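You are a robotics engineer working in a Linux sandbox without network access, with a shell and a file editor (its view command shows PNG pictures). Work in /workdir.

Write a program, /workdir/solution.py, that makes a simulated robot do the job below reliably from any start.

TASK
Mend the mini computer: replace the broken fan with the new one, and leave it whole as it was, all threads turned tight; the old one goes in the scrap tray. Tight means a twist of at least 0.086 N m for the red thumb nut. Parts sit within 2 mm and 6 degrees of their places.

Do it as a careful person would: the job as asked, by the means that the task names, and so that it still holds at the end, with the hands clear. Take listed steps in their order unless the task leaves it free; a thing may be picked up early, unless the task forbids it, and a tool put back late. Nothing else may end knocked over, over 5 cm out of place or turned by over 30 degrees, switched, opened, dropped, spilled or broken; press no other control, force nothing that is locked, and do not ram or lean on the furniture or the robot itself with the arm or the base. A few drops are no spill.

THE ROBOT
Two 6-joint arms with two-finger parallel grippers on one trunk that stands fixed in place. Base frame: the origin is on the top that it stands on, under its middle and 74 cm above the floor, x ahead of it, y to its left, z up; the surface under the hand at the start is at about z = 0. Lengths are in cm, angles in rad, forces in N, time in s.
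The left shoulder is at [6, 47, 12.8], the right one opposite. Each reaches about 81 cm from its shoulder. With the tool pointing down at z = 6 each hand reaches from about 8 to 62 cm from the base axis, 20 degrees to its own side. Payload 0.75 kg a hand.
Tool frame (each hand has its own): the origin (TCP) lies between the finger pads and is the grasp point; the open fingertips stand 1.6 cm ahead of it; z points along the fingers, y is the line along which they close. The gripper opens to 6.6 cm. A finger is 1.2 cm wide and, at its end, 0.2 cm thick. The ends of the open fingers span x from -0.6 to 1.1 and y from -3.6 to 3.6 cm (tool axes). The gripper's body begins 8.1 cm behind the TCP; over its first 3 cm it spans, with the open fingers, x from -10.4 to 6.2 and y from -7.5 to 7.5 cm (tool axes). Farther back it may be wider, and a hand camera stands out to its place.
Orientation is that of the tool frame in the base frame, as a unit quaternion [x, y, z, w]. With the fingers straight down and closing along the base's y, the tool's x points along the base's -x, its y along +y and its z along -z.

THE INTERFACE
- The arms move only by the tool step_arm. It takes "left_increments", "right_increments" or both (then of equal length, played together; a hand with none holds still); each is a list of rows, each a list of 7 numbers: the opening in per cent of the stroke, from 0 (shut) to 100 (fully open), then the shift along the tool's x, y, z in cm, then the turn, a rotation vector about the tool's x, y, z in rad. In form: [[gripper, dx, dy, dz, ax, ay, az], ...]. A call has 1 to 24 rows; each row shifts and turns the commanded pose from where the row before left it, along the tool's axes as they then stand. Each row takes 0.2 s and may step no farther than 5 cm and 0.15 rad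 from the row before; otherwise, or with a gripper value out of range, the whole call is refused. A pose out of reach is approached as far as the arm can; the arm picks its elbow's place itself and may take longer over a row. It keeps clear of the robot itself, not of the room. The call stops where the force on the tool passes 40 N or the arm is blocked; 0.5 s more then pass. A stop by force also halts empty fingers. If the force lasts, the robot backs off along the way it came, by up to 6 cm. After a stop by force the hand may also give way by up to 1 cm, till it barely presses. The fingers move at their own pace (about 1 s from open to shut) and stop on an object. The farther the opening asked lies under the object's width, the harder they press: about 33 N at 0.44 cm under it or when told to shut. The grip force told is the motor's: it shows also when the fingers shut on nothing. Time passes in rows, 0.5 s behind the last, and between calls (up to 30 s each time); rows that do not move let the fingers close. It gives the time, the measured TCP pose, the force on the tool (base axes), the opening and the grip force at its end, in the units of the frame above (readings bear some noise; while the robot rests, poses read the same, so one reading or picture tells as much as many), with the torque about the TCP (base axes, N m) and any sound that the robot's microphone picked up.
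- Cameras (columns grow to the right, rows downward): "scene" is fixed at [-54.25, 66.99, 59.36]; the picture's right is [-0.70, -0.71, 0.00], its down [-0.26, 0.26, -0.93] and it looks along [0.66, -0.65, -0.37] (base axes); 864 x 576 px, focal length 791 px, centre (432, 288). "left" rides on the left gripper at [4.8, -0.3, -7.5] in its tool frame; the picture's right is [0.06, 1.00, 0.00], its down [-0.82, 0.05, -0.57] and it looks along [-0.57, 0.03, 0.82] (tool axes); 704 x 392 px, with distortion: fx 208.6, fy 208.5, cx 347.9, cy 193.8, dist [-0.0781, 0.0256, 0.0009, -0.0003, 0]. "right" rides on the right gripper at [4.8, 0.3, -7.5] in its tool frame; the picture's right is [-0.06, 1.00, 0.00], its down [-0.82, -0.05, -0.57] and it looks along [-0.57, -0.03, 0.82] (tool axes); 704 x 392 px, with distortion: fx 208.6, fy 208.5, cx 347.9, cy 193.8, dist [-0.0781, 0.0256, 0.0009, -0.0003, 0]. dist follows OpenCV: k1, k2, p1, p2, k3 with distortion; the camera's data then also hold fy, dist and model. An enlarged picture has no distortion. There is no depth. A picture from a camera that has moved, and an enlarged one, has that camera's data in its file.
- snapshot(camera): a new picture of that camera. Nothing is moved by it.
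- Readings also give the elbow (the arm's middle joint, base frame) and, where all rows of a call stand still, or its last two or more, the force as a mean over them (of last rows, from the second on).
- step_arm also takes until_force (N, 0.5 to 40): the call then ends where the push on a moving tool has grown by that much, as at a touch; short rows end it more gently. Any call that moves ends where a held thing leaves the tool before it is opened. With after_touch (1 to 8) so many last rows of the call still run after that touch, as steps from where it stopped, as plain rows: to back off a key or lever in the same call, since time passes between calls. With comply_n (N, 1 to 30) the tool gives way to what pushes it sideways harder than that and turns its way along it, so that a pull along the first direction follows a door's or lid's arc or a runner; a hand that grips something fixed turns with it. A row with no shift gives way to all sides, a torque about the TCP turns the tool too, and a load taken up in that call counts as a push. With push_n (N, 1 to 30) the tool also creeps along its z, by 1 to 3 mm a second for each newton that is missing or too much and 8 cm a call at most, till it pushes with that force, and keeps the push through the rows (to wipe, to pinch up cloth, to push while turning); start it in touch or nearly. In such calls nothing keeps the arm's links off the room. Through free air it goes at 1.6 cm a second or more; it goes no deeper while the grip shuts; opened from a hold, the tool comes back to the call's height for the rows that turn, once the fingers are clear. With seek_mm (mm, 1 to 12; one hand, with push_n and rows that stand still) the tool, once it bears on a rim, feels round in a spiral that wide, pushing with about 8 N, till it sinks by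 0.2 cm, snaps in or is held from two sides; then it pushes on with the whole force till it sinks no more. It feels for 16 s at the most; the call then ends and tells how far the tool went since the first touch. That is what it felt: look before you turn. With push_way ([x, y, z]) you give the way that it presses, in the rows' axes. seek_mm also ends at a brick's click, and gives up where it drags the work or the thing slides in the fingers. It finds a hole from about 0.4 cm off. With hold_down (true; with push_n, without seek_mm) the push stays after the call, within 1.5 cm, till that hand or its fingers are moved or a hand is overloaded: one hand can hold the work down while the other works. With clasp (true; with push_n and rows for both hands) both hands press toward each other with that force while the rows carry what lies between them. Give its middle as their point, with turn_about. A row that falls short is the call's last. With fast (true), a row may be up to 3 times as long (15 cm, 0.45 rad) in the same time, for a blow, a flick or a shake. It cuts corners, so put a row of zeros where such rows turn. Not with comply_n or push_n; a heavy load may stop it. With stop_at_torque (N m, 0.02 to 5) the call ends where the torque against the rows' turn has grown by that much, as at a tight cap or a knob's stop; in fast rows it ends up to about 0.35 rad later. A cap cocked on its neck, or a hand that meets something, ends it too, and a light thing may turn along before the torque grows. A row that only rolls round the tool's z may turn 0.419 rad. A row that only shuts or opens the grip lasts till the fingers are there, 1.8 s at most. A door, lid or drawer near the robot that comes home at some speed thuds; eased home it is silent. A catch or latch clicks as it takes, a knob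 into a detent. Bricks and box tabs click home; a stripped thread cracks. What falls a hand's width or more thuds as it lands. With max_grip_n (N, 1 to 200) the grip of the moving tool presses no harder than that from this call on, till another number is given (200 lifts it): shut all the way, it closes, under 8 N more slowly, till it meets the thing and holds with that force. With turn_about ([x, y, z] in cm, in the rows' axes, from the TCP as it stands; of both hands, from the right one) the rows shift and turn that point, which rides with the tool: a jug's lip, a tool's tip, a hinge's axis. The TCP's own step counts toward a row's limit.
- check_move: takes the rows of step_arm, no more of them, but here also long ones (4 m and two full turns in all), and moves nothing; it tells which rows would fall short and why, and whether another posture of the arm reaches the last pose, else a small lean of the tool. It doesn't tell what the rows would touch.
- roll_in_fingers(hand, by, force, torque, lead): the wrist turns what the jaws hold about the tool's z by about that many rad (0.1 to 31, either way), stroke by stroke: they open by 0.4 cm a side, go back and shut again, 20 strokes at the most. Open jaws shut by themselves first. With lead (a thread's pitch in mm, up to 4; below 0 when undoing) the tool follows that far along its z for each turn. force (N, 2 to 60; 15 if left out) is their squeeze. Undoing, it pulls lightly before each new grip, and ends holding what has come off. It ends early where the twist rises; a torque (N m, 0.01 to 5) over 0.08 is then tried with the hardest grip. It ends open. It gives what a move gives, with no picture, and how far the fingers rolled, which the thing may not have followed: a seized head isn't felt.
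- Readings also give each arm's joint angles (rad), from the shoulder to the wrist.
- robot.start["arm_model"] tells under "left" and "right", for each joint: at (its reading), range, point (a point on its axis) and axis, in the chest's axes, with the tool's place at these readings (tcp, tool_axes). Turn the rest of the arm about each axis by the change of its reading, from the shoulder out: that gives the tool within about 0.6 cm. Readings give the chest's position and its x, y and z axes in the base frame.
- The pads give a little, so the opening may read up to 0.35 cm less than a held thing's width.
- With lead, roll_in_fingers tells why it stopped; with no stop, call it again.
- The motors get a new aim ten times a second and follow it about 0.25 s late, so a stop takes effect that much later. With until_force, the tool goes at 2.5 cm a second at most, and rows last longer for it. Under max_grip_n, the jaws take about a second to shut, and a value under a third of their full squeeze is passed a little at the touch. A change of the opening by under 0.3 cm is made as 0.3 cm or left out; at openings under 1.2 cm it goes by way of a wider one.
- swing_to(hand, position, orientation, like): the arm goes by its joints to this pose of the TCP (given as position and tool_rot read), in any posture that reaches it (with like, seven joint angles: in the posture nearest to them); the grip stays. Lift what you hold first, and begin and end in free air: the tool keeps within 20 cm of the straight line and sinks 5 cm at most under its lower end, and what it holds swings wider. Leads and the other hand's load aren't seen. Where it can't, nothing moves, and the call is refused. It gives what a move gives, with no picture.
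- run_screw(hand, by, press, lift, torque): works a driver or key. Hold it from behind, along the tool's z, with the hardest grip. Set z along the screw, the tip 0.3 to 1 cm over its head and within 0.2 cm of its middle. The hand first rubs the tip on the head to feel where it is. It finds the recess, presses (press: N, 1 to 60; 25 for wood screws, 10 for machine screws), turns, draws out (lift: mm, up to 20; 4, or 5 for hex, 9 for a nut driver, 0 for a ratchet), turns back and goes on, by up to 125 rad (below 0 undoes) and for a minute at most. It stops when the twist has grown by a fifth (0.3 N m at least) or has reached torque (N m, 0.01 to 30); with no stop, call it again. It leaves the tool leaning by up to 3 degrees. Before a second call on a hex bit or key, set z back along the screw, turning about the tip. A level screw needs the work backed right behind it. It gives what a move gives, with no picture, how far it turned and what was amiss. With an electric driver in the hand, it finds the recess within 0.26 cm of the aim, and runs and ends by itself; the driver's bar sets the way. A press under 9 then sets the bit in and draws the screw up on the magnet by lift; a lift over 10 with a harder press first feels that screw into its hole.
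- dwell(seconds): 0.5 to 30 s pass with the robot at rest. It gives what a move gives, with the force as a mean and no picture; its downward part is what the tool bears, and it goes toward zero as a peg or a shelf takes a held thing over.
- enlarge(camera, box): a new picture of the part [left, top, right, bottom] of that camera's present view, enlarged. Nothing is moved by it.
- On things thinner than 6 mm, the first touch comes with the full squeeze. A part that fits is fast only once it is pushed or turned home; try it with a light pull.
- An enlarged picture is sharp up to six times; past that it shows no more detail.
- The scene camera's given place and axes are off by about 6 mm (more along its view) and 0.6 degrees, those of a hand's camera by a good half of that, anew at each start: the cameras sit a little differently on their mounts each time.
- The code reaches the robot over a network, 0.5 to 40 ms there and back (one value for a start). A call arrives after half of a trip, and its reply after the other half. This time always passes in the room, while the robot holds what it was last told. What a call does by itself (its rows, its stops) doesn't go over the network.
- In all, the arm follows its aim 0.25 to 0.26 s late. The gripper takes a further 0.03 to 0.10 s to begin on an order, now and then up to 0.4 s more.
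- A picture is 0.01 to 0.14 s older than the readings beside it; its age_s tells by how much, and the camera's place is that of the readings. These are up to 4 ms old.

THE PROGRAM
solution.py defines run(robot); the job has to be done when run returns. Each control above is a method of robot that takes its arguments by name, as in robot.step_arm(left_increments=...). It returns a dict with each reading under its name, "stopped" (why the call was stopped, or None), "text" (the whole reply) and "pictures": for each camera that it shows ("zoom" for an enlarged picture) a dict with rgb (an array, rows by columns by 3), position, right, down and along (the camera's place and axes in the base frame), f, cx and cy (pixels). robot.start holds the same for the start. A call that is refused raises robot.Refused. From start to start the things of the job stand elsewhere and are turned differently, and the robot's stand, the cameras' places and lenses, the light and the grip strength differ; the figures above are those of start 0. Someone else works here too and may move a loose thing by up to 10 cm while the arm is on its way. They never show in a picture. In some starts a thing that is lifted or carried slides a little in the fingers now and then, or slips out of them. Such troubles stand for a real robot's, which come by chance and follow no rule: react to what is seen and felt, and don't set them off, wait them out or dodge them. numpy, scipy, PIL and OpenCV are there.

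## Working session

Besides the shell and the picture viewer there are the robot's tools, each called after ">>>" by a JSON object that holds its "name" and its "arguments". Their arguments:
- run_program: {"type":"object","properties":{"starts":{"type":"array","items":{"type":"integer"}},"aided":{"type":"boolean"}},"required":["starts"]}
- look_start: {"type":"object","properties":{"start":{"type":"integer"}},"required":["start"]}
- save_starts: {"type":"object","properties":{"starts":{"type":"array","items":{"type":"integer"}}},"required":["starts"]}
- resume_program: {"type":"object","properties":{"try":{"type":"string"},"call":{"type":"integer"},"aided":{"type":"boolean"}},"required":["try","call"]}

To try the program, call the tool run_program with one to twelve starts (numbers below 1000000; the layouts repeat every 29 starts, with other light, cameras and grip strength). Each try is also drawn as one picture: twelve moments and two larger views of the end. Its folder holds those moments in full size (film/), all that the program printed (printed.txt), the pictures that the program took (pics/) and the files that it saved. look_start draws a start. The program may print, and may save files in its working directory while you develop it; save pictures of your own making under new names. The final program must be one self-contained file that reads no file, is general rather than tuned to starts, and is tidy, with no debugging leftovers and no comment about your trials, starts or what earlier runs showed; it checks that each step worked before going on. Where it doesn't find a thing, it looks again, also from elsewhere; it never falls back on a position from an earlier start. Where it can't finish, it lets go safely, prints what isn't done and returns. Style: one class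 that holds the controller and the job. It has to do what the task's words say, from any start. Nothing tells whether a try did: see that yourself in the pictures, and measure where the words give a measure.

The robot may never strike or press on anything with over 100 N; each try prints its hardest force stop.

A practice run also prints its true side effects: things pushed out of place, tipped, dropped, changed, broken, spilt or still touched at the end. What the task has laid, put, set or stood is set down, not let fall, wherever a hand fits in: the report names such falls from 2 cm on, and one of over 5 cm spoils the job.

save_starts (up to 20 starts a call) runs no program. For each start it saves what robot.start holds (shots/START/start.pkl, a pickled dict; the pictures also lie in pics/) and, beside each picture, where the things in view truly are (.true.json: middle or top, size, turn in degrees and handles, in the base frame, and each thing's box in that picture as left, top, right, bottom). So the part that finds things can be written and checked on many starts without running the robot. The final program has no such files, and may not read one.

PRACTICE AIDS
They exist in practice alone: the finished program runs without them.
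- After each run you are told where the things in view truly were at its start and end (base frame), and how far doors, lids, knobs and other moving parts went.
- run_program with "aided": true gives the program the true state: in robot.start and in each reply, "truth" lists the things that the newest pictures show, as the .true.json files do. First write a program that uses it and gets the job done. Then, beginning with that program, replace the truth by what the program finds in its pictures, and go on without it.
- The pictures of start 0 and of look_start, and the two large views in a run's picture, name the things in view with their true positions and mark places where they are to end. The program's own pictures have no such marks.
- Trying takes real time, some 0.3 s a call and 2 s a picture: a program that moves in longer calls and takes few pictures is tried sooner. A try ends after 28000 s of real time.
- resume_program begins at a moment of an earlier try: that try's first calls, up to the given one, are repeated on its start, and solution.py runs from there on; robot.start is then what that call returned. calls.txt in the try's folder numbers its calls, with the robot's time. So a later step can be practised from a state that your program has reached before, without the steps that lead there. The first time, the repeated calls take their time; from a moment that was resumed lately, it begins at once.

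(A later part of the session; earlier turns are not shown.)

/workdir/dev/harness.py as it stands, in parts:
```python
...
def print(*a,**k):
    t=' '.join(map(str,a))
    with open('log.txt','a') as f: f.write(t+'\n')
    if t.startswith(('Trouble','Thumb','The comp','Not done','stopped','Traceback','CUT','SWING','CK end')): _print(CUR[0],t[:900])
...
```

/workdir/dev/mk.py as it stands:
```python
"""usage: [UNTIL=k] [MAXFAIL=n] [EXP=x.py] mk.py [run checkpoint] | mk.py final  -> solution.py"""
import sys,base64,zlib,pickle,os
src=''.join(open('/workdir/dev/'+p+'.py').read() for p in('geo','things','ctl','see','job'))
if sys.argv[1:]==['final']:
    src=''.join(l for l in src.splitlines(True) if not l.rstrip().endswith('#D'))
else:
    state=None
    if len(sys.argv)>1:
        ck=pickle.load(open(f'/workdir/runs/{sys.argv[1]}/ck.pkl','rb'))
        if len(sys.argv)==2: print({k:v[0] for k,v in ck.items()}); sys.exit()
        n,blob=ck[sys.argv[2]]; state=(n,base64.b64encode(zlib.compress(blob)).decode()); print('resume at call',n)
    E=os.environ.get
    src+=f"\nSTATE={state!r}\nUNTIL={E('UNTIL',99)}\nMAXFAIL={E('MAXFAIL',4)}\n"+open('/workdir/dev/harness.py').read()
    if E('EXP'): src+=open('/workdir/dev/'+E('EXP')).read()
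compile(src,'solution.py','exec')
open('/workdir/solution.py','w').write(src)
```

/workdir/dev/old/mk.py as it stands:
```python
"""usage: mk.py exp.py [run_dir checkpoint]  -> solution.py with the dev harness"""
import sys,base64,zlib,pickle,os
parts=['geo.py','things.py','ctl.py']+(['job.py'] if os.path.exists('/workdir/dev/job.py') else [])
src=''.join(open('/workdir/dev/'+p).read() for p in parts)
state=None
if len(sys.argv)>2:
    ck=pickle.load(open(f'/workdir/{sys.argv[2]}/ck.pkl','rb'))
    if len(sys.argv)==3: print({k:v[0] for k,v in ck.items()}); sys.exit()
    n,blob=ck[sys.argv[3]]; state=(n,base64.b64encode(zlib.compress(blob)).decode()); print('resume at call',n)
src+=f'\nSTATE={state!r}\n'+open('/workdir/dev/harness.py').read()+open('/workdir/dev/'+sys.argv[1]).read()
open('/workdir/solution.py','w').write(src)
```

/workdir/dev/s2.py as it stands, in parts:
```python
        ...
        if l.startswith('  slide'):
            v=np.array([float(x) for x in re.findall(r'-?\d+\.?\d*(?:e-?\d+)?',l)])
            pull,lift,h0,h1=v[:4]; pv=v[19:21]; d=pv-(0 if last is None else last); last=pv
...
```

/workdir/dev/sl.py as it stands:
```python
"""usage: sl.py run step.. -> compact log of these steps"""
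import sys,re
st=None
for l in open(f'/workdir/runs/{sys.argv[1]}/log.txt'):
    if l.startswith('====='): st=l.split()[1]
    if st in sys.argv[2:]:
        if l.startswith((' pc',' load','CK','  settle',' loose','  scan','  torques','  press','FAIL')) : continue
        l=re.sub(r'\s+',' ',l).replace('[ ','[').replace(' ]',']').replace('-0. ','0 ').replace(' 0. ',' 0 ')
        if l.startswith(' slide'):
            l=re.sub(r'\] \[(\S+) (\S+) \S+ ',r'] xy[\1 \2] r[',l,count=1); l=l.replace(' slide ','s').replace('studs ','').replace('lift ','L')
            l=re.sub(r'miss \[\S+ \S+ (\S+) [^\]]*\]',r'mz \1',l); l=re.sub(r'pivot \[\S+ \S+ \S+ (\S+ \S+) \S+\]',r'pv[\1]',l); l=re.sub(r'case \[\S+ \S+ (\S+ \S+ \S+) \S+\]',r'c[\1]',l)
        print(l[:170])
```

```bash
cd /workdir; python3 dev/sl.py 041_start45 5 | head -60; grep torques runs/041_start45/log.txt | cut -c1-150 | sed -n '6,16p'
```

```text
===== 5 scrap the broken fan 
 plan [3.6 -3.6 4.] spin 0.2 roll -0.5 gap 0.87 fixed 0.87 pull 22.9 3.14 2.1 
 plate 1 1.0 [-0.1 0 -0.2 0.3 -0.2 0.] 
 plate 3 1.0 [-0.2 0 -0.2 0.3 -0.2 -0.] 
 shut 4.92 32.6 [20. 1. 19.9] 
s4.4 L-6.41 [5.17 5.21] xy[-0.1 -0.3] r[0.3 -0.2 -0.] mz 4. pv[0 0] c[0.1 -0.1 0.1] 
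s8.8 L-11.49 [5.17 5.2] xy[0 -0.3] r[0.2 -0.3 -0.1] mz 4.1 pv[0 0] c[0.1 -0.1 0] 
s13.2 L-8.05 [5.17 5.23] xy[0.1 -0.3] r[0.4 -0.5 -0.2] mz 4. pv[-0.1 0] c[0.1 -0.1 0] 
s17.5 L-19.28 [5.18 5.24] xy[0 -0.1] r[0.3 -0.4 0.] mz 3.9 pv[0 0.1] c[0.1 0 0] 
s21.8 L-18.99 [5.19 5.25] xy[-0.1 -0.2] r[0.4 -0.5 0.1] mz 3.9 pv[0 0] c[0.2 -0.1 0] 
s25.0 L-22.68 [5.3 5.37] xy[-0.3 -0.3] r[0.4 -0.6 0.1] mz 2.9 pv[0 0.] c[0.3 -0.1 -0.1] 
s27.9 L-21.82 [5.42 5.47] xy[0. -0.2] r[0.1 -0.6 -0.1] mz 2.7 pv[-0.2 -0.1] c[0.5 -0.1 0] 
s31.7 L-21.86 [5.49 5.6] xy[0 0.2] r[0.8 -0.8 0.2] mz 3.5 pv[0 0] c[0.3 -0.1 0.1] 
s33.0 L-21.56 [5.75 5.89] xy[0.3 0.3] r[1.1 -1. -0.] mz 1.2 pv[0 0] c[0.5 0 0.1] 
s32.7 L-21.96 [6.16 6.36] xy[0.4 0.5] r[1.4 -1.5 -0.1] mz -0.2 pv[0.1 0] c[0.6 0.1 0.2] 
s31.3 L-20.89 [6.67 6.87] xy[0.3 0.4] r[1.5 -1.4 0.1] mz -1.3 pv[0 0] c[0.6 -0.1 0.3] 
s30.1 L-21.43 [7.21 7.36] xy[0.3 0.2] r[1.2 -0.9 -0.1] mz -1.1 pv[0.2 0] c[0.4 0 0] 
s30.1 L-22.52 [7.6 7.73] xy[0.2 0.3] r[0.8 -1.2 0.] mz 0 pv[0 0] c[0.6 0.1 0.1] 
s30.4 L-19.17 [7.96 8.12] xy[0.4 0.2] r[1. -1.2 -0.2] mz 0.2 pv[0 0] c[0.6 0.1 0.3] 
s31.2 L-21.42 [8.3 8.45] xy[0.3 0.3] r[1. -1.1 0.1] mz 0.7 pv[0.1 0] c[0.6 0.1 0.2] 
s2.0 L-0.46 [11.45 12.02] xy[5.8 8.1] r[5.2 -3. -0.] mz -27.6 pv[0.1 0.2] c[-0.1 0.1 -0.2] 
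 down [-3.2 -0.7 0.8 -0.2 0.7 -0.] 1.87 
 shut 4.88 32.9 [4.6 -0.8 20.7] 
 down [2.5 1.5 1.5 0.6 -0.2 -0.2] 2.68 
  torques [  0.1 -11.3  -4.7  -0.1   0.    0. ] lever [ 0.   -0.4  -0.26  0.01  0.01  0.  ] [-0.57, 0.11, -22.68] [-0.29, -0.39, 0.06] fix [ 0.1 -0.7 
  torques [ -0.  -13.3  -4.5   0.2  -0.3   0. ] lever [ 0.   -0.4  -0.26  0.01  0.01  0.  ] [0.6, -1.13, -21.82] [-0.19, -0.39, 0.01] fix [ 0.2 -0.8  
  torques [  0.  -14.7  -5.5   0.1  -0.2  -0. ] lever [ 0.   -0.4  -0.26  0.01  0.01  0.  ] [1.6, -3.89, -21.86] [-0.13, -0.29, 0.0] fix [ 0.3 -0.9  0
  torques [ -0.  -15.   -5.1   0.3  -0.3   0. ] lever [ 0.   -0.4  -0.26  0.01  0.01  0.  ] [1.06, -2.7, -21.56] [-0.1, -0.27, -0.08] fix [ 0.2 -0.7  
  torques [  0.  -14.3  -5.3   0.   -0.3   0.1] lever [ 0.   -0.4  -0.27  0.01  0.01  0.  ] [1.6, -2.58, -21.96] [-0.07, -0.36, -0.02] fix [ 0.1 -0.6 
  torques [ -0.1 -13.6  -5.4   0.2  -0.3   0. ] lever [ 0.   -0.4  -0.27  0.01  0.01  0.  ] [1.44, -3.15, -20.89] [-0.06, -0.24, -0.04] fix [-0.2 -0.6
  torques [  0.  -13.3  -5.5   0.1  -0.3   0. ] lever [ 0.   -0.4  -0.27  0.01  0.01  0.  ] [2.04, -2.99, -21.43] [-0.12, -0.26, -0.06] fix [ 0.  -0.6
  torques [ -0.  -13.9  -5.    0.2  -0.3   0. ] lever [ 0.   -0.4  -0.27  0.01  0.01  0.  ] [1.74, -3.04, -22.52] [-0.26, -0.31, 0.0] fix [-0.1 -0.6  
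  torques [ -0.1 -14.7  -4.3   0.2  -0.4   0. ] lever [ 0.   -0.4  -0.27  0.01  0.01  0.  ] [3.3, -6.04, -19.17] [0.02, -0.29, -0.02] fix [-0.4 -0.4  
  torques [  0.  -14.7  -4.8  -0.   -0.3   0.1] lever [ 0.   -0.4  -0.27  0.01  0.01  0.  ] [1.11, -2.73, -21.42] [-0.21, -0.3, 0.0] fix [-0.4 -0.3  0
  torques [-0.1 -0.8 -0.6  0.   0.   0. ] lever [ 0.   -0.4  -0.27  0.01  0.01  0.  ] [1.71, -2.59, -0.46] [-0.03, 0.0, -0.03] fix [-2.8  3.   0.  -1.
```

```bash
cd /workdir; mkdir -p dev/old/v42; cp dev/{geo,things,ctl,see,job}.py dev/old/v42/; MAXFAIL=6 python3 dev/mk.py
```

```text
(no output)
```

>>> {"name": "run_program", "arguments": {"starts": [64,93,122,151,37,66,69,98,63,48,33,57]}}

```text
start 64: the program ran to its end; ended at 2167 s after 911 calls; force stops 0; side effects: none; picture: runs/042_start64/film.png
truly, at the start (base frame, cm): mini computer middle [34.5, -0.6, 4.4], turned -98.0 degrees; new fan middle [14.4, -1.6, 0.8], turned 46.0 degrees; dust filter middle [34.5, -0.6, 7.0], turned -98.0 degrees; finger guard middle [34.5, -0.6, 7.5], turned -98.0 degrees; red thumb nut middle [32.8, 1.6, 8.3], turned -98.0 degrees; red thumb nut middle [36.3, -2.9, 8.3], turned -98.0 degrees; broken fan middle [34.5, -0.6, 5.9], turned -98.0 degrees; scrap tray top [34.8, -19.6, 0.4], turned -54.0 degrees; scrap tray middle [34.8, -19.6, 1.4], turned -54.0 degrees; leaflet middle [58.3, 7.3, 13.3], turned -82.0 degrees
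truly, at the end (base frame, cm): mini computer middle [34.2, -1.1, 4.4], turned -98.0 degrees; new fan middle [34.2, -1.1, 5.9], turned -98.0 degrees; dust filter middle [34.2, -1.1, 7.0], turned -99.0 degrees; finger guard middle [34.2, -1.2, 7.5], turned -98.0 degrees; red thumb nut middle [32.5, 1.2, 8.3], turned -132.0 degrees; red thumb nut middle [35.9, -3.4, 8.3], turned -140.0 degrees; broken fan middle [35.7, -18.9, 1.2], turned -53.0 degrees; scrap tray top [34.8, -19.6, 0.4], turned -54.0 degrees; scrap tray middle [34.8, -19.6, 1.4], turned -54.0 degrees
6 Trouble: the new fan is not where it was
9 Thumb nut tightened to about 0.17 N m.
10 Thumb nut tightened to about 0.17 N m.
11 The computer is mended.
11 CK end call 911 t 2167.2 real 1854

start 93: the program ran to its end; ended at 2472 s after 1008 calls; force stops 0; side effects: none; picture: runs/042_start93/film.png
truly, at the start (base frame, cm): mini computer middle [34.5, -0.6, 4.4], turned -98.0 degrees; new fan middle [14.4, -1.6, 0.8], turned 46.0 degrees; dust filter middle [34.5, -0.6, 7.0], turned -98.0 degrees; finger guard middle [34.5, -0.6, 7.5], turned -98.0 degrees; red thumb nut middle [32.8, 1.6, 8.3], turned -98.0 degrees; red thumb nut middle [36.3, -2.9, 8.3], turned -98.0 degrees; broken fan middle [34.5, -0.6, 5.9], turned -98.0 degrees; scrap tray top [34.8, -19.6, 0.4], turned -54.0 degrees; scrap tray middle [34.8, -19.6, 1.4], turned -54.0 degrees; leaflet middle [58.3, 7.4, 13.3], turned -81.0 degrees
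truly, at the end (base frame, cm): mini computer middle [33.7, -1.4, 4.4], turned -94.0 degrees; new fan middle [33.7, -1.4, 5.9], turned -94.0 degrees; dust filter middle [33.7, -1.4, 7.0], turned -94.0 degrees; finger guard middle [33.7, -1.4, 7.5], turned -94.0 degrees; red thumb nut middle [31.9, 0.8, 8.3], turned -178.0 degrees; red thumb nut middle [35.6, -3.5, 8.3], turned -164.0 degrees; broken fan middle [34.7, -19.3, 1.2], turned 126.0 degrees; scrap tray top [34.8, -19.6, 0.4], turned -54.0 degrees; scrap tray middle [34.8, -19.6, 1.4], turned -54.0 degrees
5 Trouble: a place is out of reach
5 Trouble: the right hand does not get to its place
9 Thumb nut tightened to about 0.17 N m.
10 Thumb nut tightened to about 0.18 N m.
11 The computer is mended.
11 CK end call 1008 t 2471.7 real 2142

start 122: the program ran to its end; ended at 1919 s after 860 calls; force stops 0; side effects: none; picture: runs/042_start122/film.png
truly, at the start (base frame, cm): mini computer middle [34.5, -0.6, 4.4], turned -98.0 degrees; new fan middle [14.4, -1.6, 0.8], turned 46.0 degrees; dust filter middle [34.5, -0.6, 7.0], turned -98.0 degrees; finger guard middle [34.5, -0.6, 7.5], turned -98.0 degrees; red thumb nut middle [32.8, 1.6, 8.3], turned -98.0 degrees; red thumb nut middle [36.3, -2.9, 8.3], turned -98.0 degrees; broken fan middle [34.5, -0.6, 5.9], turned -98.0 degrees; scrap tray top [34.8, -19.6, 0.4], turned -54.0 degrees; leaflet middle [58.3, 7.4, 13.3], turned -81.0 degrees; scrap tray middle [34.8, -19.6, 1.4], turned -54.0 degrees
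truly, at the end (base frame, cm): mini computer middle [34.3, -0.7, 4.4], turned -97.0 degrees; new fan middle [34.3, -0.7, 5.9], turned -97.0 degrees; dust filter middle [34.3, -0.7, 7.0], turned -98.0 degrees; finger guard middle [34.3, -0.7, 7.5], turned -97.0 degrees; red thumb nut middle [32.5, 1.5, 8.3], turned -122.0 degrees; red thumb nut middle [36.0, -2.9, 8.3], turned -147.0 degrees; broken fan middle [35.0, -19.5, 1.2], turned 36.0 degrees; scrap tray top [34.7, -19.8, 0.4], turned -54.0 degrees; scrap tray middle [34.7, -19.8, 1.4], turned -54.0 degrees
9 Thumb nut tightened to about 0.19 N m.
10 Trouble: the thumb nut is not where it was
10 Thumb nut tightened to about 0.19 N m.
11 The computer is mended.
11 CK end call 860 t 1918.5 real 1718

start 151: the program ran to its end; ended at 2538 s after 957 calls; force stops 0; side effects: none; picture: runs/042_start151/film.png
truly, at the start (base frame, cm): mini computer middle [34.5, -0.6, 4.4], turned -98.0 degrees; new fan middle [14.4, -1.6, 0.8], turned 46.0 degrees; dust filter middle [34.5, -0.6, 7.0], turned -98.0 degrees; finger guard middle [34.5, -0.6, 7.5], turned -98.0 degrees; red thumb nut middle [32.8, 1.6, 8.3], turned -98.0 degrees; red thumb nut middle [36.3, -2.9, 8.3], turned -98.0 degrees; broken fan middle [34.5, -0.6, 5.9], turned -98.0 degrees; scrap tray top [34.8, -19.6, 0.4], turned -54.0 degrees; scrap tray middle [34.8, -19.6, 1.4], turned -54.0 degrees; leaflet middle [58.3, 7.3, 13.3], turned -82.0 degrees
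truly, at the end (base frame, cm): mini computer middle [33.5, -1.4, 4.4], turned -90.0 degrees; new fan middle [33.5, -1.5, 5.9], turned -90.0 degrees; dust filter middle [33.4, -1.5, 7.0], turned -91.0 degrees; finger guard middle [33.5, -1.4, 7.5], turned -90.0 degrees; red thumb nut middle [31.5, 0.6, 8.3], turned -165.0 degrees; red thumb nut middle [35.5, -3.4, 8.3], turned -135.0 degrees; broken fan middle [32.4, -20.9, 1.2], turned -52.0 degrees; scrap tray top [34.3, -19.9, 0.4], turned -52.0 degrees; scrap tray middle [34.3, -19.9, 1.4], turned -52.0 degrees
3 CUT stopped in row 5 (right hand): the held thing left the tool; the commanded pose is now the measured one []
3 Trouble: the right arm stopped: stopped in row 5 (right hand): the held thing left the tool; the commanded pose is now the measured one
9 CUT stopped in row 16 (right hand): the held thing left the tool; the commanded pose is now the measured one []
9 Trouble: the right arm stopped: stopped in row 16 (right hand): the held thing left the tool; the commanded pose is now the measured one
9 Thumb nut tightened to about 0.17 N m.
10 Trouble: the thumb nut is not where it was
10 Thumb nut tightened to about 0.22 N m.
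11 The computer is mended.
11 CK end call 957 t 2537.7 real 2032

start 37: the program ran to its end; ended at 2481 s after 987 calls; force stops 0; side effects: none; picture: runs/042_start37/film.png
truly, at the start (base frame, cm): mini computer middle [33.1, 1.9, 4.4], turned -135.0 degrees; new fan middle [29.2, -13.9, 0.8], turned 174.0 degrees; dust filter middle [33.1, 1.9, 7.0], turned -135.0 degrees; finger guard middle [33.1, 1.9, 7.5], turned -135.0 degrees; red thumb nut middle [33.1, 4.8, 8.3], turned -135.0 degrees; red thumb nut middle [33.0, -0.9, 8.3], turned -135.0 degrees; broken fan middle [33.1, 1.9, 5.9], turned -135.0 degrees; scrap tray top [22.4, -26.0, 0.4], turned -97.0 degrees; scrap tray middle [22.4, -26.0, 1.4], turned -97.0 degrees; leaflet middle [58.4, -3.7, 13.3], turned -95.0 degrees
truly, at the end (base frame, cm): mini computer middle [32.7, 2.1, 4.4], turned -136.0 degrees; new fan middle [32.7, 2.1, 5.9], turned -136.0 degrees; dust filter middle [32.7, 2.1, 7.0], turned -136.0 degrees; finger guard middle [32.8, 2.1, 7.5], turned -136.0 degrees; red thumb nut middle [32.8, 4.9, 8.3], turned -178.0 degrees; red thumb nut middle [32.7, -0.7, 8.3], turned 117.0 degrees; broken fan middle [21.7, -26.4, 1.2], turned 84.0 degrees; scrap tray top [22.4, -26.0, 0.4], turned -97.0 degrees; scrap tray middle [22.4, -26.0, 1.4], turned -97.0 degrees
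5 CUT stopped in row 8 (right hand): the held thing left the tool; the commanded pose is now the measured one []
5 Trouble: the right arm stopped: stopped in row 8 (right hand): the held thing left the tool; the commanded pose is now the measured one
9 Thumb nut tightened to about 0.19 N m.
10 Thumb nut tightened to about 0.21 N m.
11 The computer is mended.
11 CK end call 987 t 2481.0 real 2063

start 66: the program ran to its end; ended at 2059 s after 940 calls; force stops 0; side effects: none; picture: runs/042_start66/film.png
truly, at the start (base frame, cm): mini computer middle [33.1, 1.9, 4.4], turned -135.0 degrees; new fan middle [29.2, -13.9, 0.8], turned 174.0 degrees; dust filter middle [33.1, 1.9, 7.0], turned -135.0 degrees; finger guard middle [33.1, 1.9, 7.5], turned -135.0 degrees; red thumb nut middle [33.1, 4.8, 8.3], turned -135.0 degrees; red thumb nut middle [33.0, -0.9, 8.3], turned -135.0 degrees; broken fan middle [33.1, 1.9, 5.9], turned -135.0 degrees; scrap tray top [22.4, -26.0, 0.4], turned -97.0 degrees; scrap tray middle [22.4, -26.0, 1.4], turned -97.0 degrees; leaflet middle [58.4, -3.7, 13.3], turned -95.0 degrees
truly, at the end (base frame, cm): mini computer middle [32.7, 2.0, 4.4], turned -138.0 degrees; new fan middle [32.7, 2.0, 5.9], turned -137.0 degrees; dust filter middle [32.7, 2.0, 7.0], turned -138.0 degrees; finger guard middle [32.7, 2.1, 7.5], turned -138.0 degrees; red thumb nut middle [32.8, 4.9, 8.3], turned -151.0 degrees; red thumb nut middle [32.5, -0.8, 8.3], turned -145.0 degrees; broken fan middle [22.6, -25.7, 1.2], turned 83.0 degrees; scrap tray top [22.4, -26.0, 0.4], turned -97.0 degrees; scrap tray middle [22.4, -26.0, 1.4], turned -97.0 degrees
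9 Thumb nut tightened to about 0.18 N m.
10 Thumb nut tightened to about 0.19 N m.
11 The computer is mended.
11 CK end call 940 t 2059.0 real 1862

start 69: the program ran to its end; ended at 2038 s after 884 calls; force stops 0; side effects: none; picture: runs/042_start69/film.png
truly, at the start (base frame, cm): mini computer middle [30.9, 0.4, 4.4], turned -136.0 degrees; new fan middle [25.0, -28.2, 0.8], turned -42.0 degrees; dust filter middle [30.9, 0.4, 7.0], turned -136.0 degrees; finger guard middle [30.9, 0.4, 7.5], turned -136.0 degrees; red thumb nut middle [30.9, 3.3, 8.3], turned -136.0 degrees; red thumb nut middle [30.8, -2.4, 8.3], turned -136.0 degrees; broken fan middle [30.9, 0.4, 5.9], turned -136.0 degrees; scrap tray top [8.6, -16.6, 0.4], turned 25.0 degrees; leaflet middle [56.6, -11.3, 13.3], turned -96.0 degrees; scrap tray middle [8.6, -16.6, 1.4], turned 25.0 degrees
truly, at the end (base frame, cm): mini computer middle [30.8, 0.5, 4.4], turned -136.0 degrees; new fan middle [30.8, 0.5, 5.9], turned -136.0 degrees; dust filter middle [30.8, 0.5, 7.0], turned -136.0 degrees; finger guard middle [30.7, 0.5, 7.5], turned -136.0 degrees; red thumb nut middle [30.8, 3.3, 8.3], turned 179.0 degrees; red thumb nut middle [30.8, -2.3, 8.3], turned -150.0 degrees; broken fan middle [8.0, -15.6, 1.2], turned 25.0 degrees; scrap tray top [8.6, -16.6, 0.4], turned 25.0 degrees; scrap tray middle [8.6, -16.6, 1.4], turned 25.0 degrees; leaflet middle [56.6, -11.3, 13.3], turned -96.0 degrees
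9 Thumb nut tightened to about 0.19 N m.
10 Thumb nut tightened to about 0.18 N m.
11 The computer is mended.
11 CK end call 884 t 2037.9 real 1759

start 98: the program ran to its end; ended at 2210 s after 1002 calls; force stops 0; side effects: none; picture: runs/042_start98/film.png
truly, at the start (base frame, cm): mini computer middle [30.9, 0.4, 4.4], turned -136.0 degrees; new fan middle [25.0, -28.2, 0.8], turned -42.0 degrees; dust filter middle [30.9, 0.4, 7.0], turned -136.0 degrees; finger guard middle [30.9, 0.4, 7.5], turned -136.0 degrees; red thumb nut middle [30.9, 3.3, 8.3], turned -136.0 degrees; red thumb nut middle [30.8, -2.4, 8.3], turned -136.0 degrees; broken fan middle [30.9, 0.4, 5.9], turned -136.0 degrees; scrap tray top [8.6, -16.6, 0.4], turned 25.0 degrees; leaflet middle [56.6, -11.3, 13.3], turned -96.0 degrees; scrap tray middle [8.6, -16.6, 1.4], turned 25.0 degrees
truly, at the end (base frame, cm): mini computer middle [30.6, 0.7, 4.4], turned -136.0 degrees; new fan middle [30.6, 0.7, 5.9], turned -136.0 degrees; dust filter middle [30.5, 0.8, 7.0], turned -136.0 degrees; finger guard middle [30.6, 0.8, 7.5], turned -136.0 degrees; red thumb nut middle [30.6, 3.6, 8.3], turned -133.0 degrees; red thumb nut middle [30.5, -2.1, 8.3], turned -152.0 degrees; broken fan middle [8.6, -16.2, 1.2], turned 25.0 degrees; scrap tray top [8.6, -16.6, 0.4], turned 25.0 degrees; scrap tray middle [8.6, -16.6, 1.4], turned 25.0 degrees; leaflet middle [56.6, -11.3, 13.3], turned -96.0 degrees
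4 CUT stopped in row 5 (left hand): the held thing left the tool; the commanded pose is now the measured one []
4 Trouble: the left arm stopped: stopped in row 5 (left hand): the held thing left the tool; the commanded pose is now the measured one
6 CUT stopped in row 8 (right hand): the held thing left the tool; the commanded pose is now the measured one []
6 Trouble: the right arm stopped: stopped in row 8 (right hand): the held thing left the tool; the commanded pose is now the measured one
9 Trouble: the thumb nut is not where it was
9 Thumb nut tightened to about 0.19 N m.
10 Thumb nut tightened to about 0.17 N m.
11 The computer is mended.
11 CK end call 1002 t 2209.9 real 2040

start 63: the program ran to its end; ended at 2188 s after 968 calls; force stops 0; side effects: none; picture: runs/042_start63/film.png
truly, at the start (base frame, cm): mini computer middle [17.4, -2.6, 4.4], turned -122.0 degrees; new fan middle [19.3, -26.1, 0.8], turned -8.0 degrees; dust filter middle [17.4, -2.6, 7.0], turned -122.0 degrees; finger guard middle [17.4, -2.6, 7.5], turned -122.0 degrees; red thumb nut middle [16.8, 0.2, 8.3], turned -122.0 degrees; red thumb nut middle [18.1, -5.3, 8.3], turned -122.0 degrees; broken fan middle [17.4, -2.6, 5.9], turned -122.0 degrees; scrap tray top [36.2, -15.3, 0.4], turned 13.0 degrees; scrap tray middle [36.2, -15.3, 1.4], turned 13.0 degrees; leaflet middle [57.3, -17.6, 13.3], turned -87.0 degrees
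truly, at the end (base frame, cm): mini computer middle [17.0, -3.0, 4.4], turned -119.0 degrees; new fan middle [17.0, -3.0, 5.9], turned -119.0 degrees; dust filter middle [17.0, -3.0, 7.0], turned -119.0 degrees; finger guard middle [17.0, -3.0, 7.5], turned -119.0 degrees; red thumb nut middle [16.3, -0.3, 8.3], turned -161.0 degrees; red thumb nut middle [17.8, -5.8, 8.3], turned 174.0 degrees; broken fan middle [36.9, -15.0, 1.2], turned -166.0 degrees; scrap tray top [35.9, -15.5, 0.4], turned 14.0 degrees; scrap tray middle [35.9, -15.5, 1.4], turned 14.0 degrees; leaflet middle [57.3, -17.6, 13.3], turned -87.0 degrees
4 Trouble: the dust filter binds on the other stud
7 Trouble: the dust filter is not where it was
7 Trouble: the dust filter binds on the other stud
9 Thumb nut tightened to about 0.20 N m.
10 Thumb nut tightened to about 0.22 N m.
11 The computer is mended.
11 CK end call 968 t 2187.5 real 1987

start 48: the program ran to its end; ended at 1923 s after 891 calls; force stops 0; side effects: none; picture: runs/042_start48/film.png
truly, at the start (base frame, cm): mini computer middle [27.0, 1.7, 4.4], turned -106.0 degrees; new fan middle [6.0, -8.6, 0.8], turned -65.0 degrees; dust filter middle [27.0, 1.7, 7.0], turned -106.0 degrees; finger guard middle [27.0, 1.7, 7.5], turned -106.0 degrees; red thumb nut middle [25.6, 4.2, 8.3], turned -106.0 degrees; red thumb nut middle [28.4, -0.8, 8.3], turned -106.0 degrees; broken fan middle [27.0, 1.7, 5.9], turned -106.0 degrees; scrap tray top [25.6, -28.2, 0.4], turned -94.0 degrees; leaflet middle [51.1, 5.7, 13.3], turned -77.0 degrees; scrap tray middle [25.6, -28.2, 1.4], turned -94.0 degrees
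truly, at the end (base frame, cm): mini computer middle [27.0, 1.8, 4.4], turned -106.0 degrees; new fan middle [26.9, 1.7, 5.9], turned -106.0 degrees; dust filter middle [26.9, 1.8, 7.0], turned -106.0 degrees; finger guard middle [26.9, 1.8, 7.5], turned -106.0 degrees; red thumb nut middle [25.6, 4.2, 8.3], turned -158.0 degrees; red thumb nut middle [28.3, -0.7, 8.3], turned -159.0 degrees; broken fan middle [26.0, -28.0, 1.2], turned -95.0 degrees; scrap tray top [25.6, -28.2, 0.4], turned -94.0 degrees; scrap tray middle [25.6, -28.2, 1.4], turned -94.0 degrees
9 Thumb nut tightened to about 0.19 N m.
10 Thumb nut tightened to about 0.17 N m.
11 The computer is mended.
11 CK end call 891 t 1922.9 real 1728

start 33: the program ran to its end; ended at 2291 s after 919 calls; force stops 0; side effects: none; picture: runs/042_start33/film.png
truly, at the start (base frame, cm): mini computer middle [33.2, 4.8, 4.4], turned -96.0 degrees; new fan middle [10.4, -16.8, 0.8], turned -59.0 degrees; dust filter middle [33.2, 4.8, 7.0], turned -96.0 degrees; finger guard middle [33.2, 4.8, 7.5], turned -96.0 degrees; red thumb nut middle [31.5, 7.0, 8.3], turned -96.0 degrees; red thumb nut middle [35.0, 2.6, 8.3], turned -96.0 degrees; broken fan middle [33.2, 4.8, 5.9], turned -96.0 degrees; scrap tray top [16.4, -0.9, 0.4], turned 23.0 degrees; leaflet middle [54.2, 10.1, 13.3], turned -84.0 degrees; scrap tray middle [16.4, -0.9, 1.4], turned 23.0 degrees
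truly, at the end (base frame, cm): mini computer middle [32.8, 5.2, 4.4], turned -97.0 degrees; new fan middle [32.8, 5.2, 5.9], turned -97.0 degrees; dust filter middle [32.8, 5.2, 7.0], turned -98.0 degrees; finger guard middle [32.9, 5.1, 7.5], turned -97.0 degrees; red thumb nut middle [31.1, 7.4, 8.3], turned -175.0 degrees; red thumb nut middle [34.6, 3.0, 8.3], turned -130.0 degrees; broken fan middle [16.4, -1.1, 1.2], turned -157.0 degrees; scrap tray top [16.4, -0.9, 0.4], turned 23.0 degrees; leaflet middle [54.2, 10.1, 13.3], turned -84.0 degrees
7 Trouble: the dust filter is not where it was
7 CUT None ["left hand out of reach, approached as far as the arm can: row 4 (row 4: the arm would meet the robot's body; short by 0.3 cm and 0.017 rad)"]
7 Trouble: the left arm stopped: out of reach
9 Thumb nut tightened to about 0.21 N m.
10 CUT stopped in row 15 (left hand): the held thing left the tool; the commanded pose is now the measured one []
10 Trouble: the left arm stopped: stopped in row 15 (left hand): the held thing left the tool; the commanded pose is now the measured one
10 Thumb nut tightened to about 0.21 N m.
11 The computer is mended.
11 CK end call 919 t 2290.8 real 1905

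start 57: the program ran to its end; ended at 1890 s after 845 calls; force stops 0; side effects: none; picture: runs/042_start57/film.png
truly, at the start (base frame, cm): mini computer middle [18.2, -2.6, 4.4], turned -56.0 degrees; new fan middle [25.9, -19.6, 0.8], turned 141.0 degrees; dust filter middle [18.2, -2.6, 7.0], turned -56.0 degrees; finger guard middle [18.2, -2.6, 7.5], turned -56.0 degrees; red thumb nut middle [15.4, -2.1, 8.3], turned -56.0 degrees; red thumb nut middle [20.9, -3.2, 8.3], turned -56.0 degrees; broken fan middle [18.2, -2.6, 5.9], turned -56.0 degrees; scrap tray top [28.1, -33.4, 0.4], turned -69.0 degrees; leaflet middle [50.1, -8.0, 13.3], turned -87.0 degrees; scrap tray middle [28.1, -33.4, 1.4], turned -69.0 degrees
truly, at the end (base frame, cm): mini computer middle [17.9, -3.0, 4.4], turned -54.0 degrees; new fan middle [17.9, -3.0, 5.9], turned -54.0 degrees; dust filter middle [17.9, -3.0, 7.0], turned -54.0 degrees; finger guard middle [17.9, -3.0, 7.5], turned -55.0 degrees; red thumb nut middle [15.1, -2.5, 8.3], turned -127.0 degrees; red thumb nut middle [20.7, -3.4, 8.3], turned -82.0 degrees; broken fan middle [28.5, -33.0, 1.2], turned 21.0 degrees; scrap tray top [28.1, -33.4, 0.4], turned -69.0 degrees; scrap tray middle [28.1, -33.4, 1.4], turned -69.0 degrees; leaflet middle [50.1, -8.0, 13.3], turned -87.0 degrees
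9 Thumb nut tightened to about 0.17 N m.
10 Thumb nut tightened to about 0.23 N m.
11 The computer is mended.
11 CK end call 845 t 1890.4 real 1620
```

```bash
cd /workdir; awk '/===== 5/,/===== 6/' runs/042_start93/log.txt | grep -E 'FAIL|settle' ; python3 dev/sl.py 042_start93 5 | cut -c1-140 | head -70
```

```text
  settle 2 [-0.9 -0.2  1.  -0.  -0.1  0.1]
  settle 7 [-0.8 -0.6  0.   0.2 -0.2 -0. ]
  settle 2 [ 1.4  0.1 -0.   0.3  0.4  0.1]
FAIL at call 365 aim_for:586 < slide:1249 < lift_off:1281 < scrap:1430 < attempt:1526
  settle failed 5 [-6.6 -3.   1.4  0.1  0.1  0. ]
FAIL at call 390 settle:637 < take_plate:1235 < lift_off:1277 < scrap:1430 < attempt:1526
  settle 2 [-0.4 -0.4  1.3  0.  -0.2  0. ]
  settle 11 [-0.3 -0.1 -0.6  0.2 -0.2 -0.1]
  settle 2 [ 0.1  2.1  1.  -0.3  0.2 -0.3]
  settle 2 [-1.2 -0.3 -0.9  0.4  0.1 -0.1]
===== 5 scrap the broken fan 
 plan [-4.8 -4.8 4.] spin -0.0 roll 0 gap 1.31 fixed 2.06 pull 28.0 3.14 0.42 
 plate 97 0.99 [0.1 0.2 0.1 0.2 -0.2 -0.] 
 plate 99 0.94 [-0.2 0.1 0 0.1 -0.2 0.] 
 shut 4.91 32.1 [20.6 0.7 19.9] 
s2.6 L-6.68 [5.2 5.26] xy[-0.2 0.1] r[0.6 -0.4 -0.1] mz 4. pv[0 0] c[0 -0.2 0] 
s5.2 L-0.38 [5.2 5.28] xy[-0.1 0.1] r[0.6 -0.5 -0.2] mz 4. pv[0 0] c[0 0 0] 
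s7.8 L-4.77 [5.2 5.28] xy[-0.2 0.1] r[0.6 -0.5 0.] mz 4. pv[0 0] c[0 -0.2 0] 
s10.3 L-6.59 [5.22 5.31] xy[0.1 0.1] r[0.5 -0.9 0.] mz 3.8 pv[-0.1 0] c[0 0 0] 
s12.8 L-12.2 [5.21 5.3] xy[-0.1 0] r[0.9 -0.4 -0.] mz 3.9 pv[0 0.] c[0 -0.2 0] 
s12.4 L-15.66 [5.68 5.77] xy[0.4 -0.2] r[0.7 -0.6 0.1] mz -0.7 pv[0.1 0] c[-0.1 -0.1 0] 
s14.0 L-8.48 [5.84 5.97] xy[0.5 0] r[1. -1. -0.] mz 2.4 pv[0.1 0] c[0 0 0] 
s12.2 L-20.84 [6.48 6.6] xy[0.4 0.1] r[1.2 -0.4 0.] mz -2.7 pv[0.2 0.8] c[0.2 -0.1 -0.1] 
s11.3 L-16.96 [6.51 6.74] xy[0.7 0.2] r[2.1 -1.1 -0.2] mz -1.4 pv[1.2 0.6] c[0 0 -0.1] 
s12.2 L-21.5 [6.57 6.9] xy[0.5 0.3] r[3.4 -1.4 -0.2] mz 1.4 pv[3.2 0.6] c[0.3 -0.1 0] 
s12.2 L-20.93 [6.82 7.15] xy[0.6 0.2] r[3.1 -1.6 -0.3] mz 0 pv[5. 0.3] c[0.3 -0.1 -0.1] 
s11.5 L-17.71 [6.83 7.28] xy[0.2 0.2] r[5.7 -0.7 0.3] mz -1.1 pv[9.6 0.4] c[1. 0 -0.1] 
Trouble: a place is out of reach 
 plan [-4.8 -4.2 4.] spin -0.0 roll 0 gap 1.43 fixed 1.77 pull 31.7 0.0 2.71 
 plate 127 0.98 [-0.1 0.7 18.5 5.1 -0.6 0.3] 
Trouble: the right hand does not get to its place 
 plan [-4.8 -4.2 4.] spin -0.0 roll 0 gap 1.48 fixed 1.76 pull 31.7 0.0 2.71 
 plate 129 0.99 [0 0.2 17.7 2.7 -0.5 -0.2] 
 plate 131 0.97 [0 0.2 17.5 2.8 -0.5 -0.3] 
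 shut 4.91 32.6 [-11.9 0.1 20.6] 
s2.3 L-3.97 [6.85 7.02] xy[0.4 0] r[1.4 -1.1 -0.1] mz 3.6 pv[0 0] c[0.2 0 -0.1] 
s4.9 L-1.72 [6.85 7.03] xy[0.3 0.1] r[1.1 -1.4 0.2] mz 4. pv[0 0.] c[0.2 0 -0.1] 
s7.5 L-4.84 [6.85 7.02] xy[0.4 0] r[1. -1.4 0.] mz 4. pv[0 0] c[0.1 -0.1 -0.2] 
s10.1 L-5.11 [6.85 7.02] xy[0.3 0] r[1. -1.4 0.] mz 4. pv[0 0.] c[0.1 -0.1 -0.1] 
s12.6 L-7.55 [6.86 7.03] xy[-0.1 0.2] r[0.9 -1.4 0.2] mz 4. pv[0 0] c[0.1 0.1 0] 
s15.2 L-6.61 [6.87 7.03] xy[0.1 0.1] r[1.2 -1.1 0.1] mz 4. pv[0 0.1] c[0 0. -0.1] 
s17.3 L-14.14 [6.97 7.12] xy[0.2 0.1] r[1.3 -0.9 0.1] mz 3.2 pv[0 0.] c[-0.2 0 -0.2] 
s18.6 L-17.77 [7.18 7.33] xy[0.3 -0.1] r[1.3 -0.8 0.1] mz 2.1 pv[0 0.] c[-0.5 -0.1 -0.2] 
s16.4 L-21.0 [7.9 8.07] xy[0 0.2] r[1.4 -1. -0.2] mz -3.5 pv[0.1 -0.1] c[-0.3 -0.1 -0.1] 
s4.8 L-1.27 [10.1 10.16] xy[-4.8 1.5] r[1.9 1.1 0.] mz -18. pv[0.1 -0.2] c[-0.4 0 -0.1] 
 down [0.6 -0.3 1.2 -0.3 0.1 0.2] 4.13 
```

```bash
cd /workdir; cat > dev/pcm.py <<'E'
"""usage: pcm.py run -> lines around jumps of the computer's measured pose"""
import sys,re,numpy as np
last=None; prev=[]
for l in open(f'/workdir/runs/{sys.argv[1]}/log.txt'):
    if l.startswith('====='): st=l.split()[1]
    if l.startswith(' pc'):
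        v=np.array([float(x) for x in re.findall(r'-?\d+\.?\d*(?:e-?\d+)?',l)]); p=v[2:4]; y=v[5]
        if last is not None and st!='0' and (np.linalg.norm(p-last[0])>0.35 or abs(y-last[1])>1.3):
            print('step',st,'view',int(v[0]),'shift',(p-last[0]).round(2),'turn',round(y-last[1],1),'| after:',' / '.join(re.sub(r'\s+',' ',x)[:45] for x in prev[-2:]))
        last=(p,y)
    elif not l.startswith(('  torques',' load')): prev.append(l)
E
python3 dev/pcm.py 042_start151; echo; python3 dev/pcm.py 042_start93; echo;  python3 dev/sl.py 042_start151 5 6| cut -c1-140 | head -70
```

```text
step 9 view 256 shift [-0.1  -0.04] turn 2.0 | after:  settle 1 [-0. 0.7 -0.8 0.1 0.1 -0.2]  /  shut 1.45 32.9 [ 3.7 -0.7 20.6] 
step 9 view 285 shift [-0.41 -0.36] turn 2.7 | after: Trouble: the right arm stopped: stopped in ro /  tracking 0.30952380952380953 

step 9 view 274 shift [-0.24 -0.16] turn 1.8 | after:  twists [ 0. 0.04 0.02 0.01 -0.01 0.02 0.04 0 /  tracking 0.514018691588785 
step 9 view 275 shift [-0.1  -0.13] turn 1.4 | after:  shut 1.46 32.9 [-0.4 -0. 20.2]  /  twists [ 0. 0.01 -0.02 -0.01 0.02 0. -0. 0.0

===== 5 scrap the broken fan 
 plan [-4.8 -4.8 4.] spin -0.0 roll 0 gap 1.38 fixed 2.02 pull 28.0 3.14 0.45 
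 plate 110 0.99 [-0.1 0.1 0.1 0.4 -0.2 -0.] 
 plate 112 0.99 [0 0.1 0 0.1 -0.3 -0.] 
 shut 4.91 33.4 [20.4 -0.4 20.2] 
s2.6 L-7.71 [5.19 5.24] xy[0.1 -0.2] r[0.2 -0.5 -0.1] mz 4. pv[0.1 0] c[0 0.5 0] 
s5.2 L-5.4 [5.2 5.27] xy[0.3 -0.1] r[0.4 -0.7 -0.3] mz 3.9 pv[0.1 -0.1] c[0 0.4 0] 
s7.8 L-3.08 [5.2 5.27] xy[0.2 -0.1] r[0.5 -0.5 0.] mz 4.1 pv[0 0] c[-0.1 0.4 0] 
s10.5 L-8.47 [5.2 5.29] xy[0.3 -0.1] r[0.5 -0.8 -0.] mz 4.1 pv[0.1 -0.1] c[-0.1 0.4 0] 
s13.1 L-6.02 [5.21 5.32] xy[0.2 0.1] r[0.6 -1. 0.2] mz 3.9 pv[0.1 0] c[-0.2 0.4 0] 
s15.3 L-13.2 [5.26 5.35] xy[0.2 0] r[0.8 -0.5 -0.] mz 3.4 pv[0.1 -0.1] c[-0.1 0.4 0] 
s15.9 L-19.24 [5.53 5.62] xy[0.2 -0.1] r[0.8 -0.5 -0.1] mz 1. pv[0.1 -0.1] c[0.2 0.3 0] 
s18.0 L-20.26 [5.64 5.77] xy[0.5 0] r[1.2 -0.7 -0.1] mz 3.3 pv[0.2 -0.1] c[-0.2 0.4 0] 
s17.3 L-20.11 [6.15 6.29] xy[0.6 0.1] r[1.2 -0.8 0.2] mz -1.1 pv[0.1 0] c[-0.1 0.4 0.1] 
s14.9 L-18.13 [6.92 7.08] xy[0.4 0.2] r[1.5 -0.9 -0.2] mz -3.8 pv[0.2 0] c[-0.2 0.4 0] 
s14.4 L-5.02 [7.37 7.55] xy[0. 0.1] r[1.2 -1.3 0.2] mz -0.7 pv[0.2 0] c[0 0.3 0] 
s15.5 L-15.76 [7.61 7.77] xy[0.4 -0.2] r[1. -1.3 0.1] mz 1.7 pv[0. 0] c[0 0.3 0] 
s15.0 L-16.82 [8.08 8.24] xy[0.2 -0.2] r[1.1 -1.2 0.1] mz -0.8 pv[0.1 -0.1] c[0.1 0.3 -0.1] 
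s15.9 L-18.95 [8.34 8.49] xy[0. -0.1] r[0.9 -1.2 -0.1] mz 1.5 pv[0.1 -0.1] c[0 0.3 0] 
s1.2 L-1.04 [10.95 11.01] xy[-3.2 1.] r[2.1 1.2 -0.1] mz -22.4 pv[0.2 -0.1] c[0.1 0.3 -0.1] 
 down [-1.7 3.5 1.6 1.1 0.3 0.1] 1.68 
===== 6 fit the new fan 
 shut 4.88 33.3 [-12.5 -0.4 19.3] 
 dipped [[-0.0, 0.0, -1.2], [-0.1, 0.1, -1.0]] 2.67 
s-2.1 L0.49 [8.6 8.76] xy[-0.4 0.6] r[1.4 -0.9 -0.] mz -3.4 pv[0 0] c[0.2 0 0.1] 
s-4.3 L-2.22 [8.58 8.71] xy[0.5 0] r[1.2 -0.6 -0.2] mz -3.5 pv[-0.2 0.1] c[0.1 -0.1 0] 
s-6.9 L2.22 [8.57 8.74] xy[0.6 -0.2] r[1. -1.5 0.] mz -4. pv[-0.1 0] c[0.1 -0.1 0] 
s-8.9 L2.95 [8.48 8.63] xy[0.1 -0.1] r[1. -1.2 -0.] mz -3.2 pv[-0.2 0.1] c[0.3 -0.1 0] 
s-10.8 L5.53 [8.41 8.54] xy[-0.1 0.1] r[1. -0.9 0.] mz -3. pv[-0.2 0.1] c[0.1 -0.1 0] 
s-13.0 L9.48 [8.36 8.51] xy[-0.1 0.1] r[1.2 -0.9 -0.1] mz -3.5 pv[-0.2 0.2] c[0.1 0 0] 
s-15.4 L12.63 [8.3 8.46] xy[-0.2 0.2] r[1. -1.3 0.1] mz -3.7 pv[-0.2 0.1] c[0.4 -0.1 0] 
s-17.4 L14.9 [8.23 8.4] xy[-0.1 -0.1] r[1. -1.4 -0.1] mz -3.1 pv[-0.3 0.1] c[0.2 0 0.1] 
s-18.4 L13.68 [8. 8.15] xy[0.2 -0.1] r[1.2 -1. -0.] mz -1.6 pv[-0.4 0.2] c[0.2 0 0] 
s-18.3 L14.97 [7.56 7.74] xy[0.3 -0.2] r[1.1 -1.5 -0.2] mz 0.1 pv[-0.3 0.1] c[0.2 0 0] 
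s-17.0 L15.35 [6.96 7.12] xy[0.2 -0.1] r[0.8 -1.5 0.2] mz 2. pv[-0.5 0] c[0.3 0 0] 
s-17.0 L12.72 [6.57 6.72] xy[0.2 0] r[1. -1.1 0.] mz 0 pv[-0.6 0] c[0.4 -0.1 -0.1] 
s-18.5 L15.32 [6.38 6.56] xy[0.2 0.1] r[1.5 -1. 0.2] mz -2.3 pv[-0.3 0] c[0.3 0 0] 
s-19.1 L14.32 [6.08 6.23] xy[0.3 -0.2] r[1.1 -1.1 -0.] mz -0.9 pv[-0.4 0.1] c[0.4 0 0.1] 
s-18.0 L12.72 [5.46 5.58] xy[0.3 -0.3] r[0.5 -1.2 0.] mz 1.8 pv[-0.3 0.2] c[0.6 0 0] 
s-18.7 L16.32 [5.21 5.21] xy[0.2 -0.5] r[0.1 0.1 0.] mz -1.2 pv[-0.5 0.1] c[0.4 0 0] 
 plate 193 0.95 [0.2 -0.2 0.2 0.1 0.1 0.1] 
```

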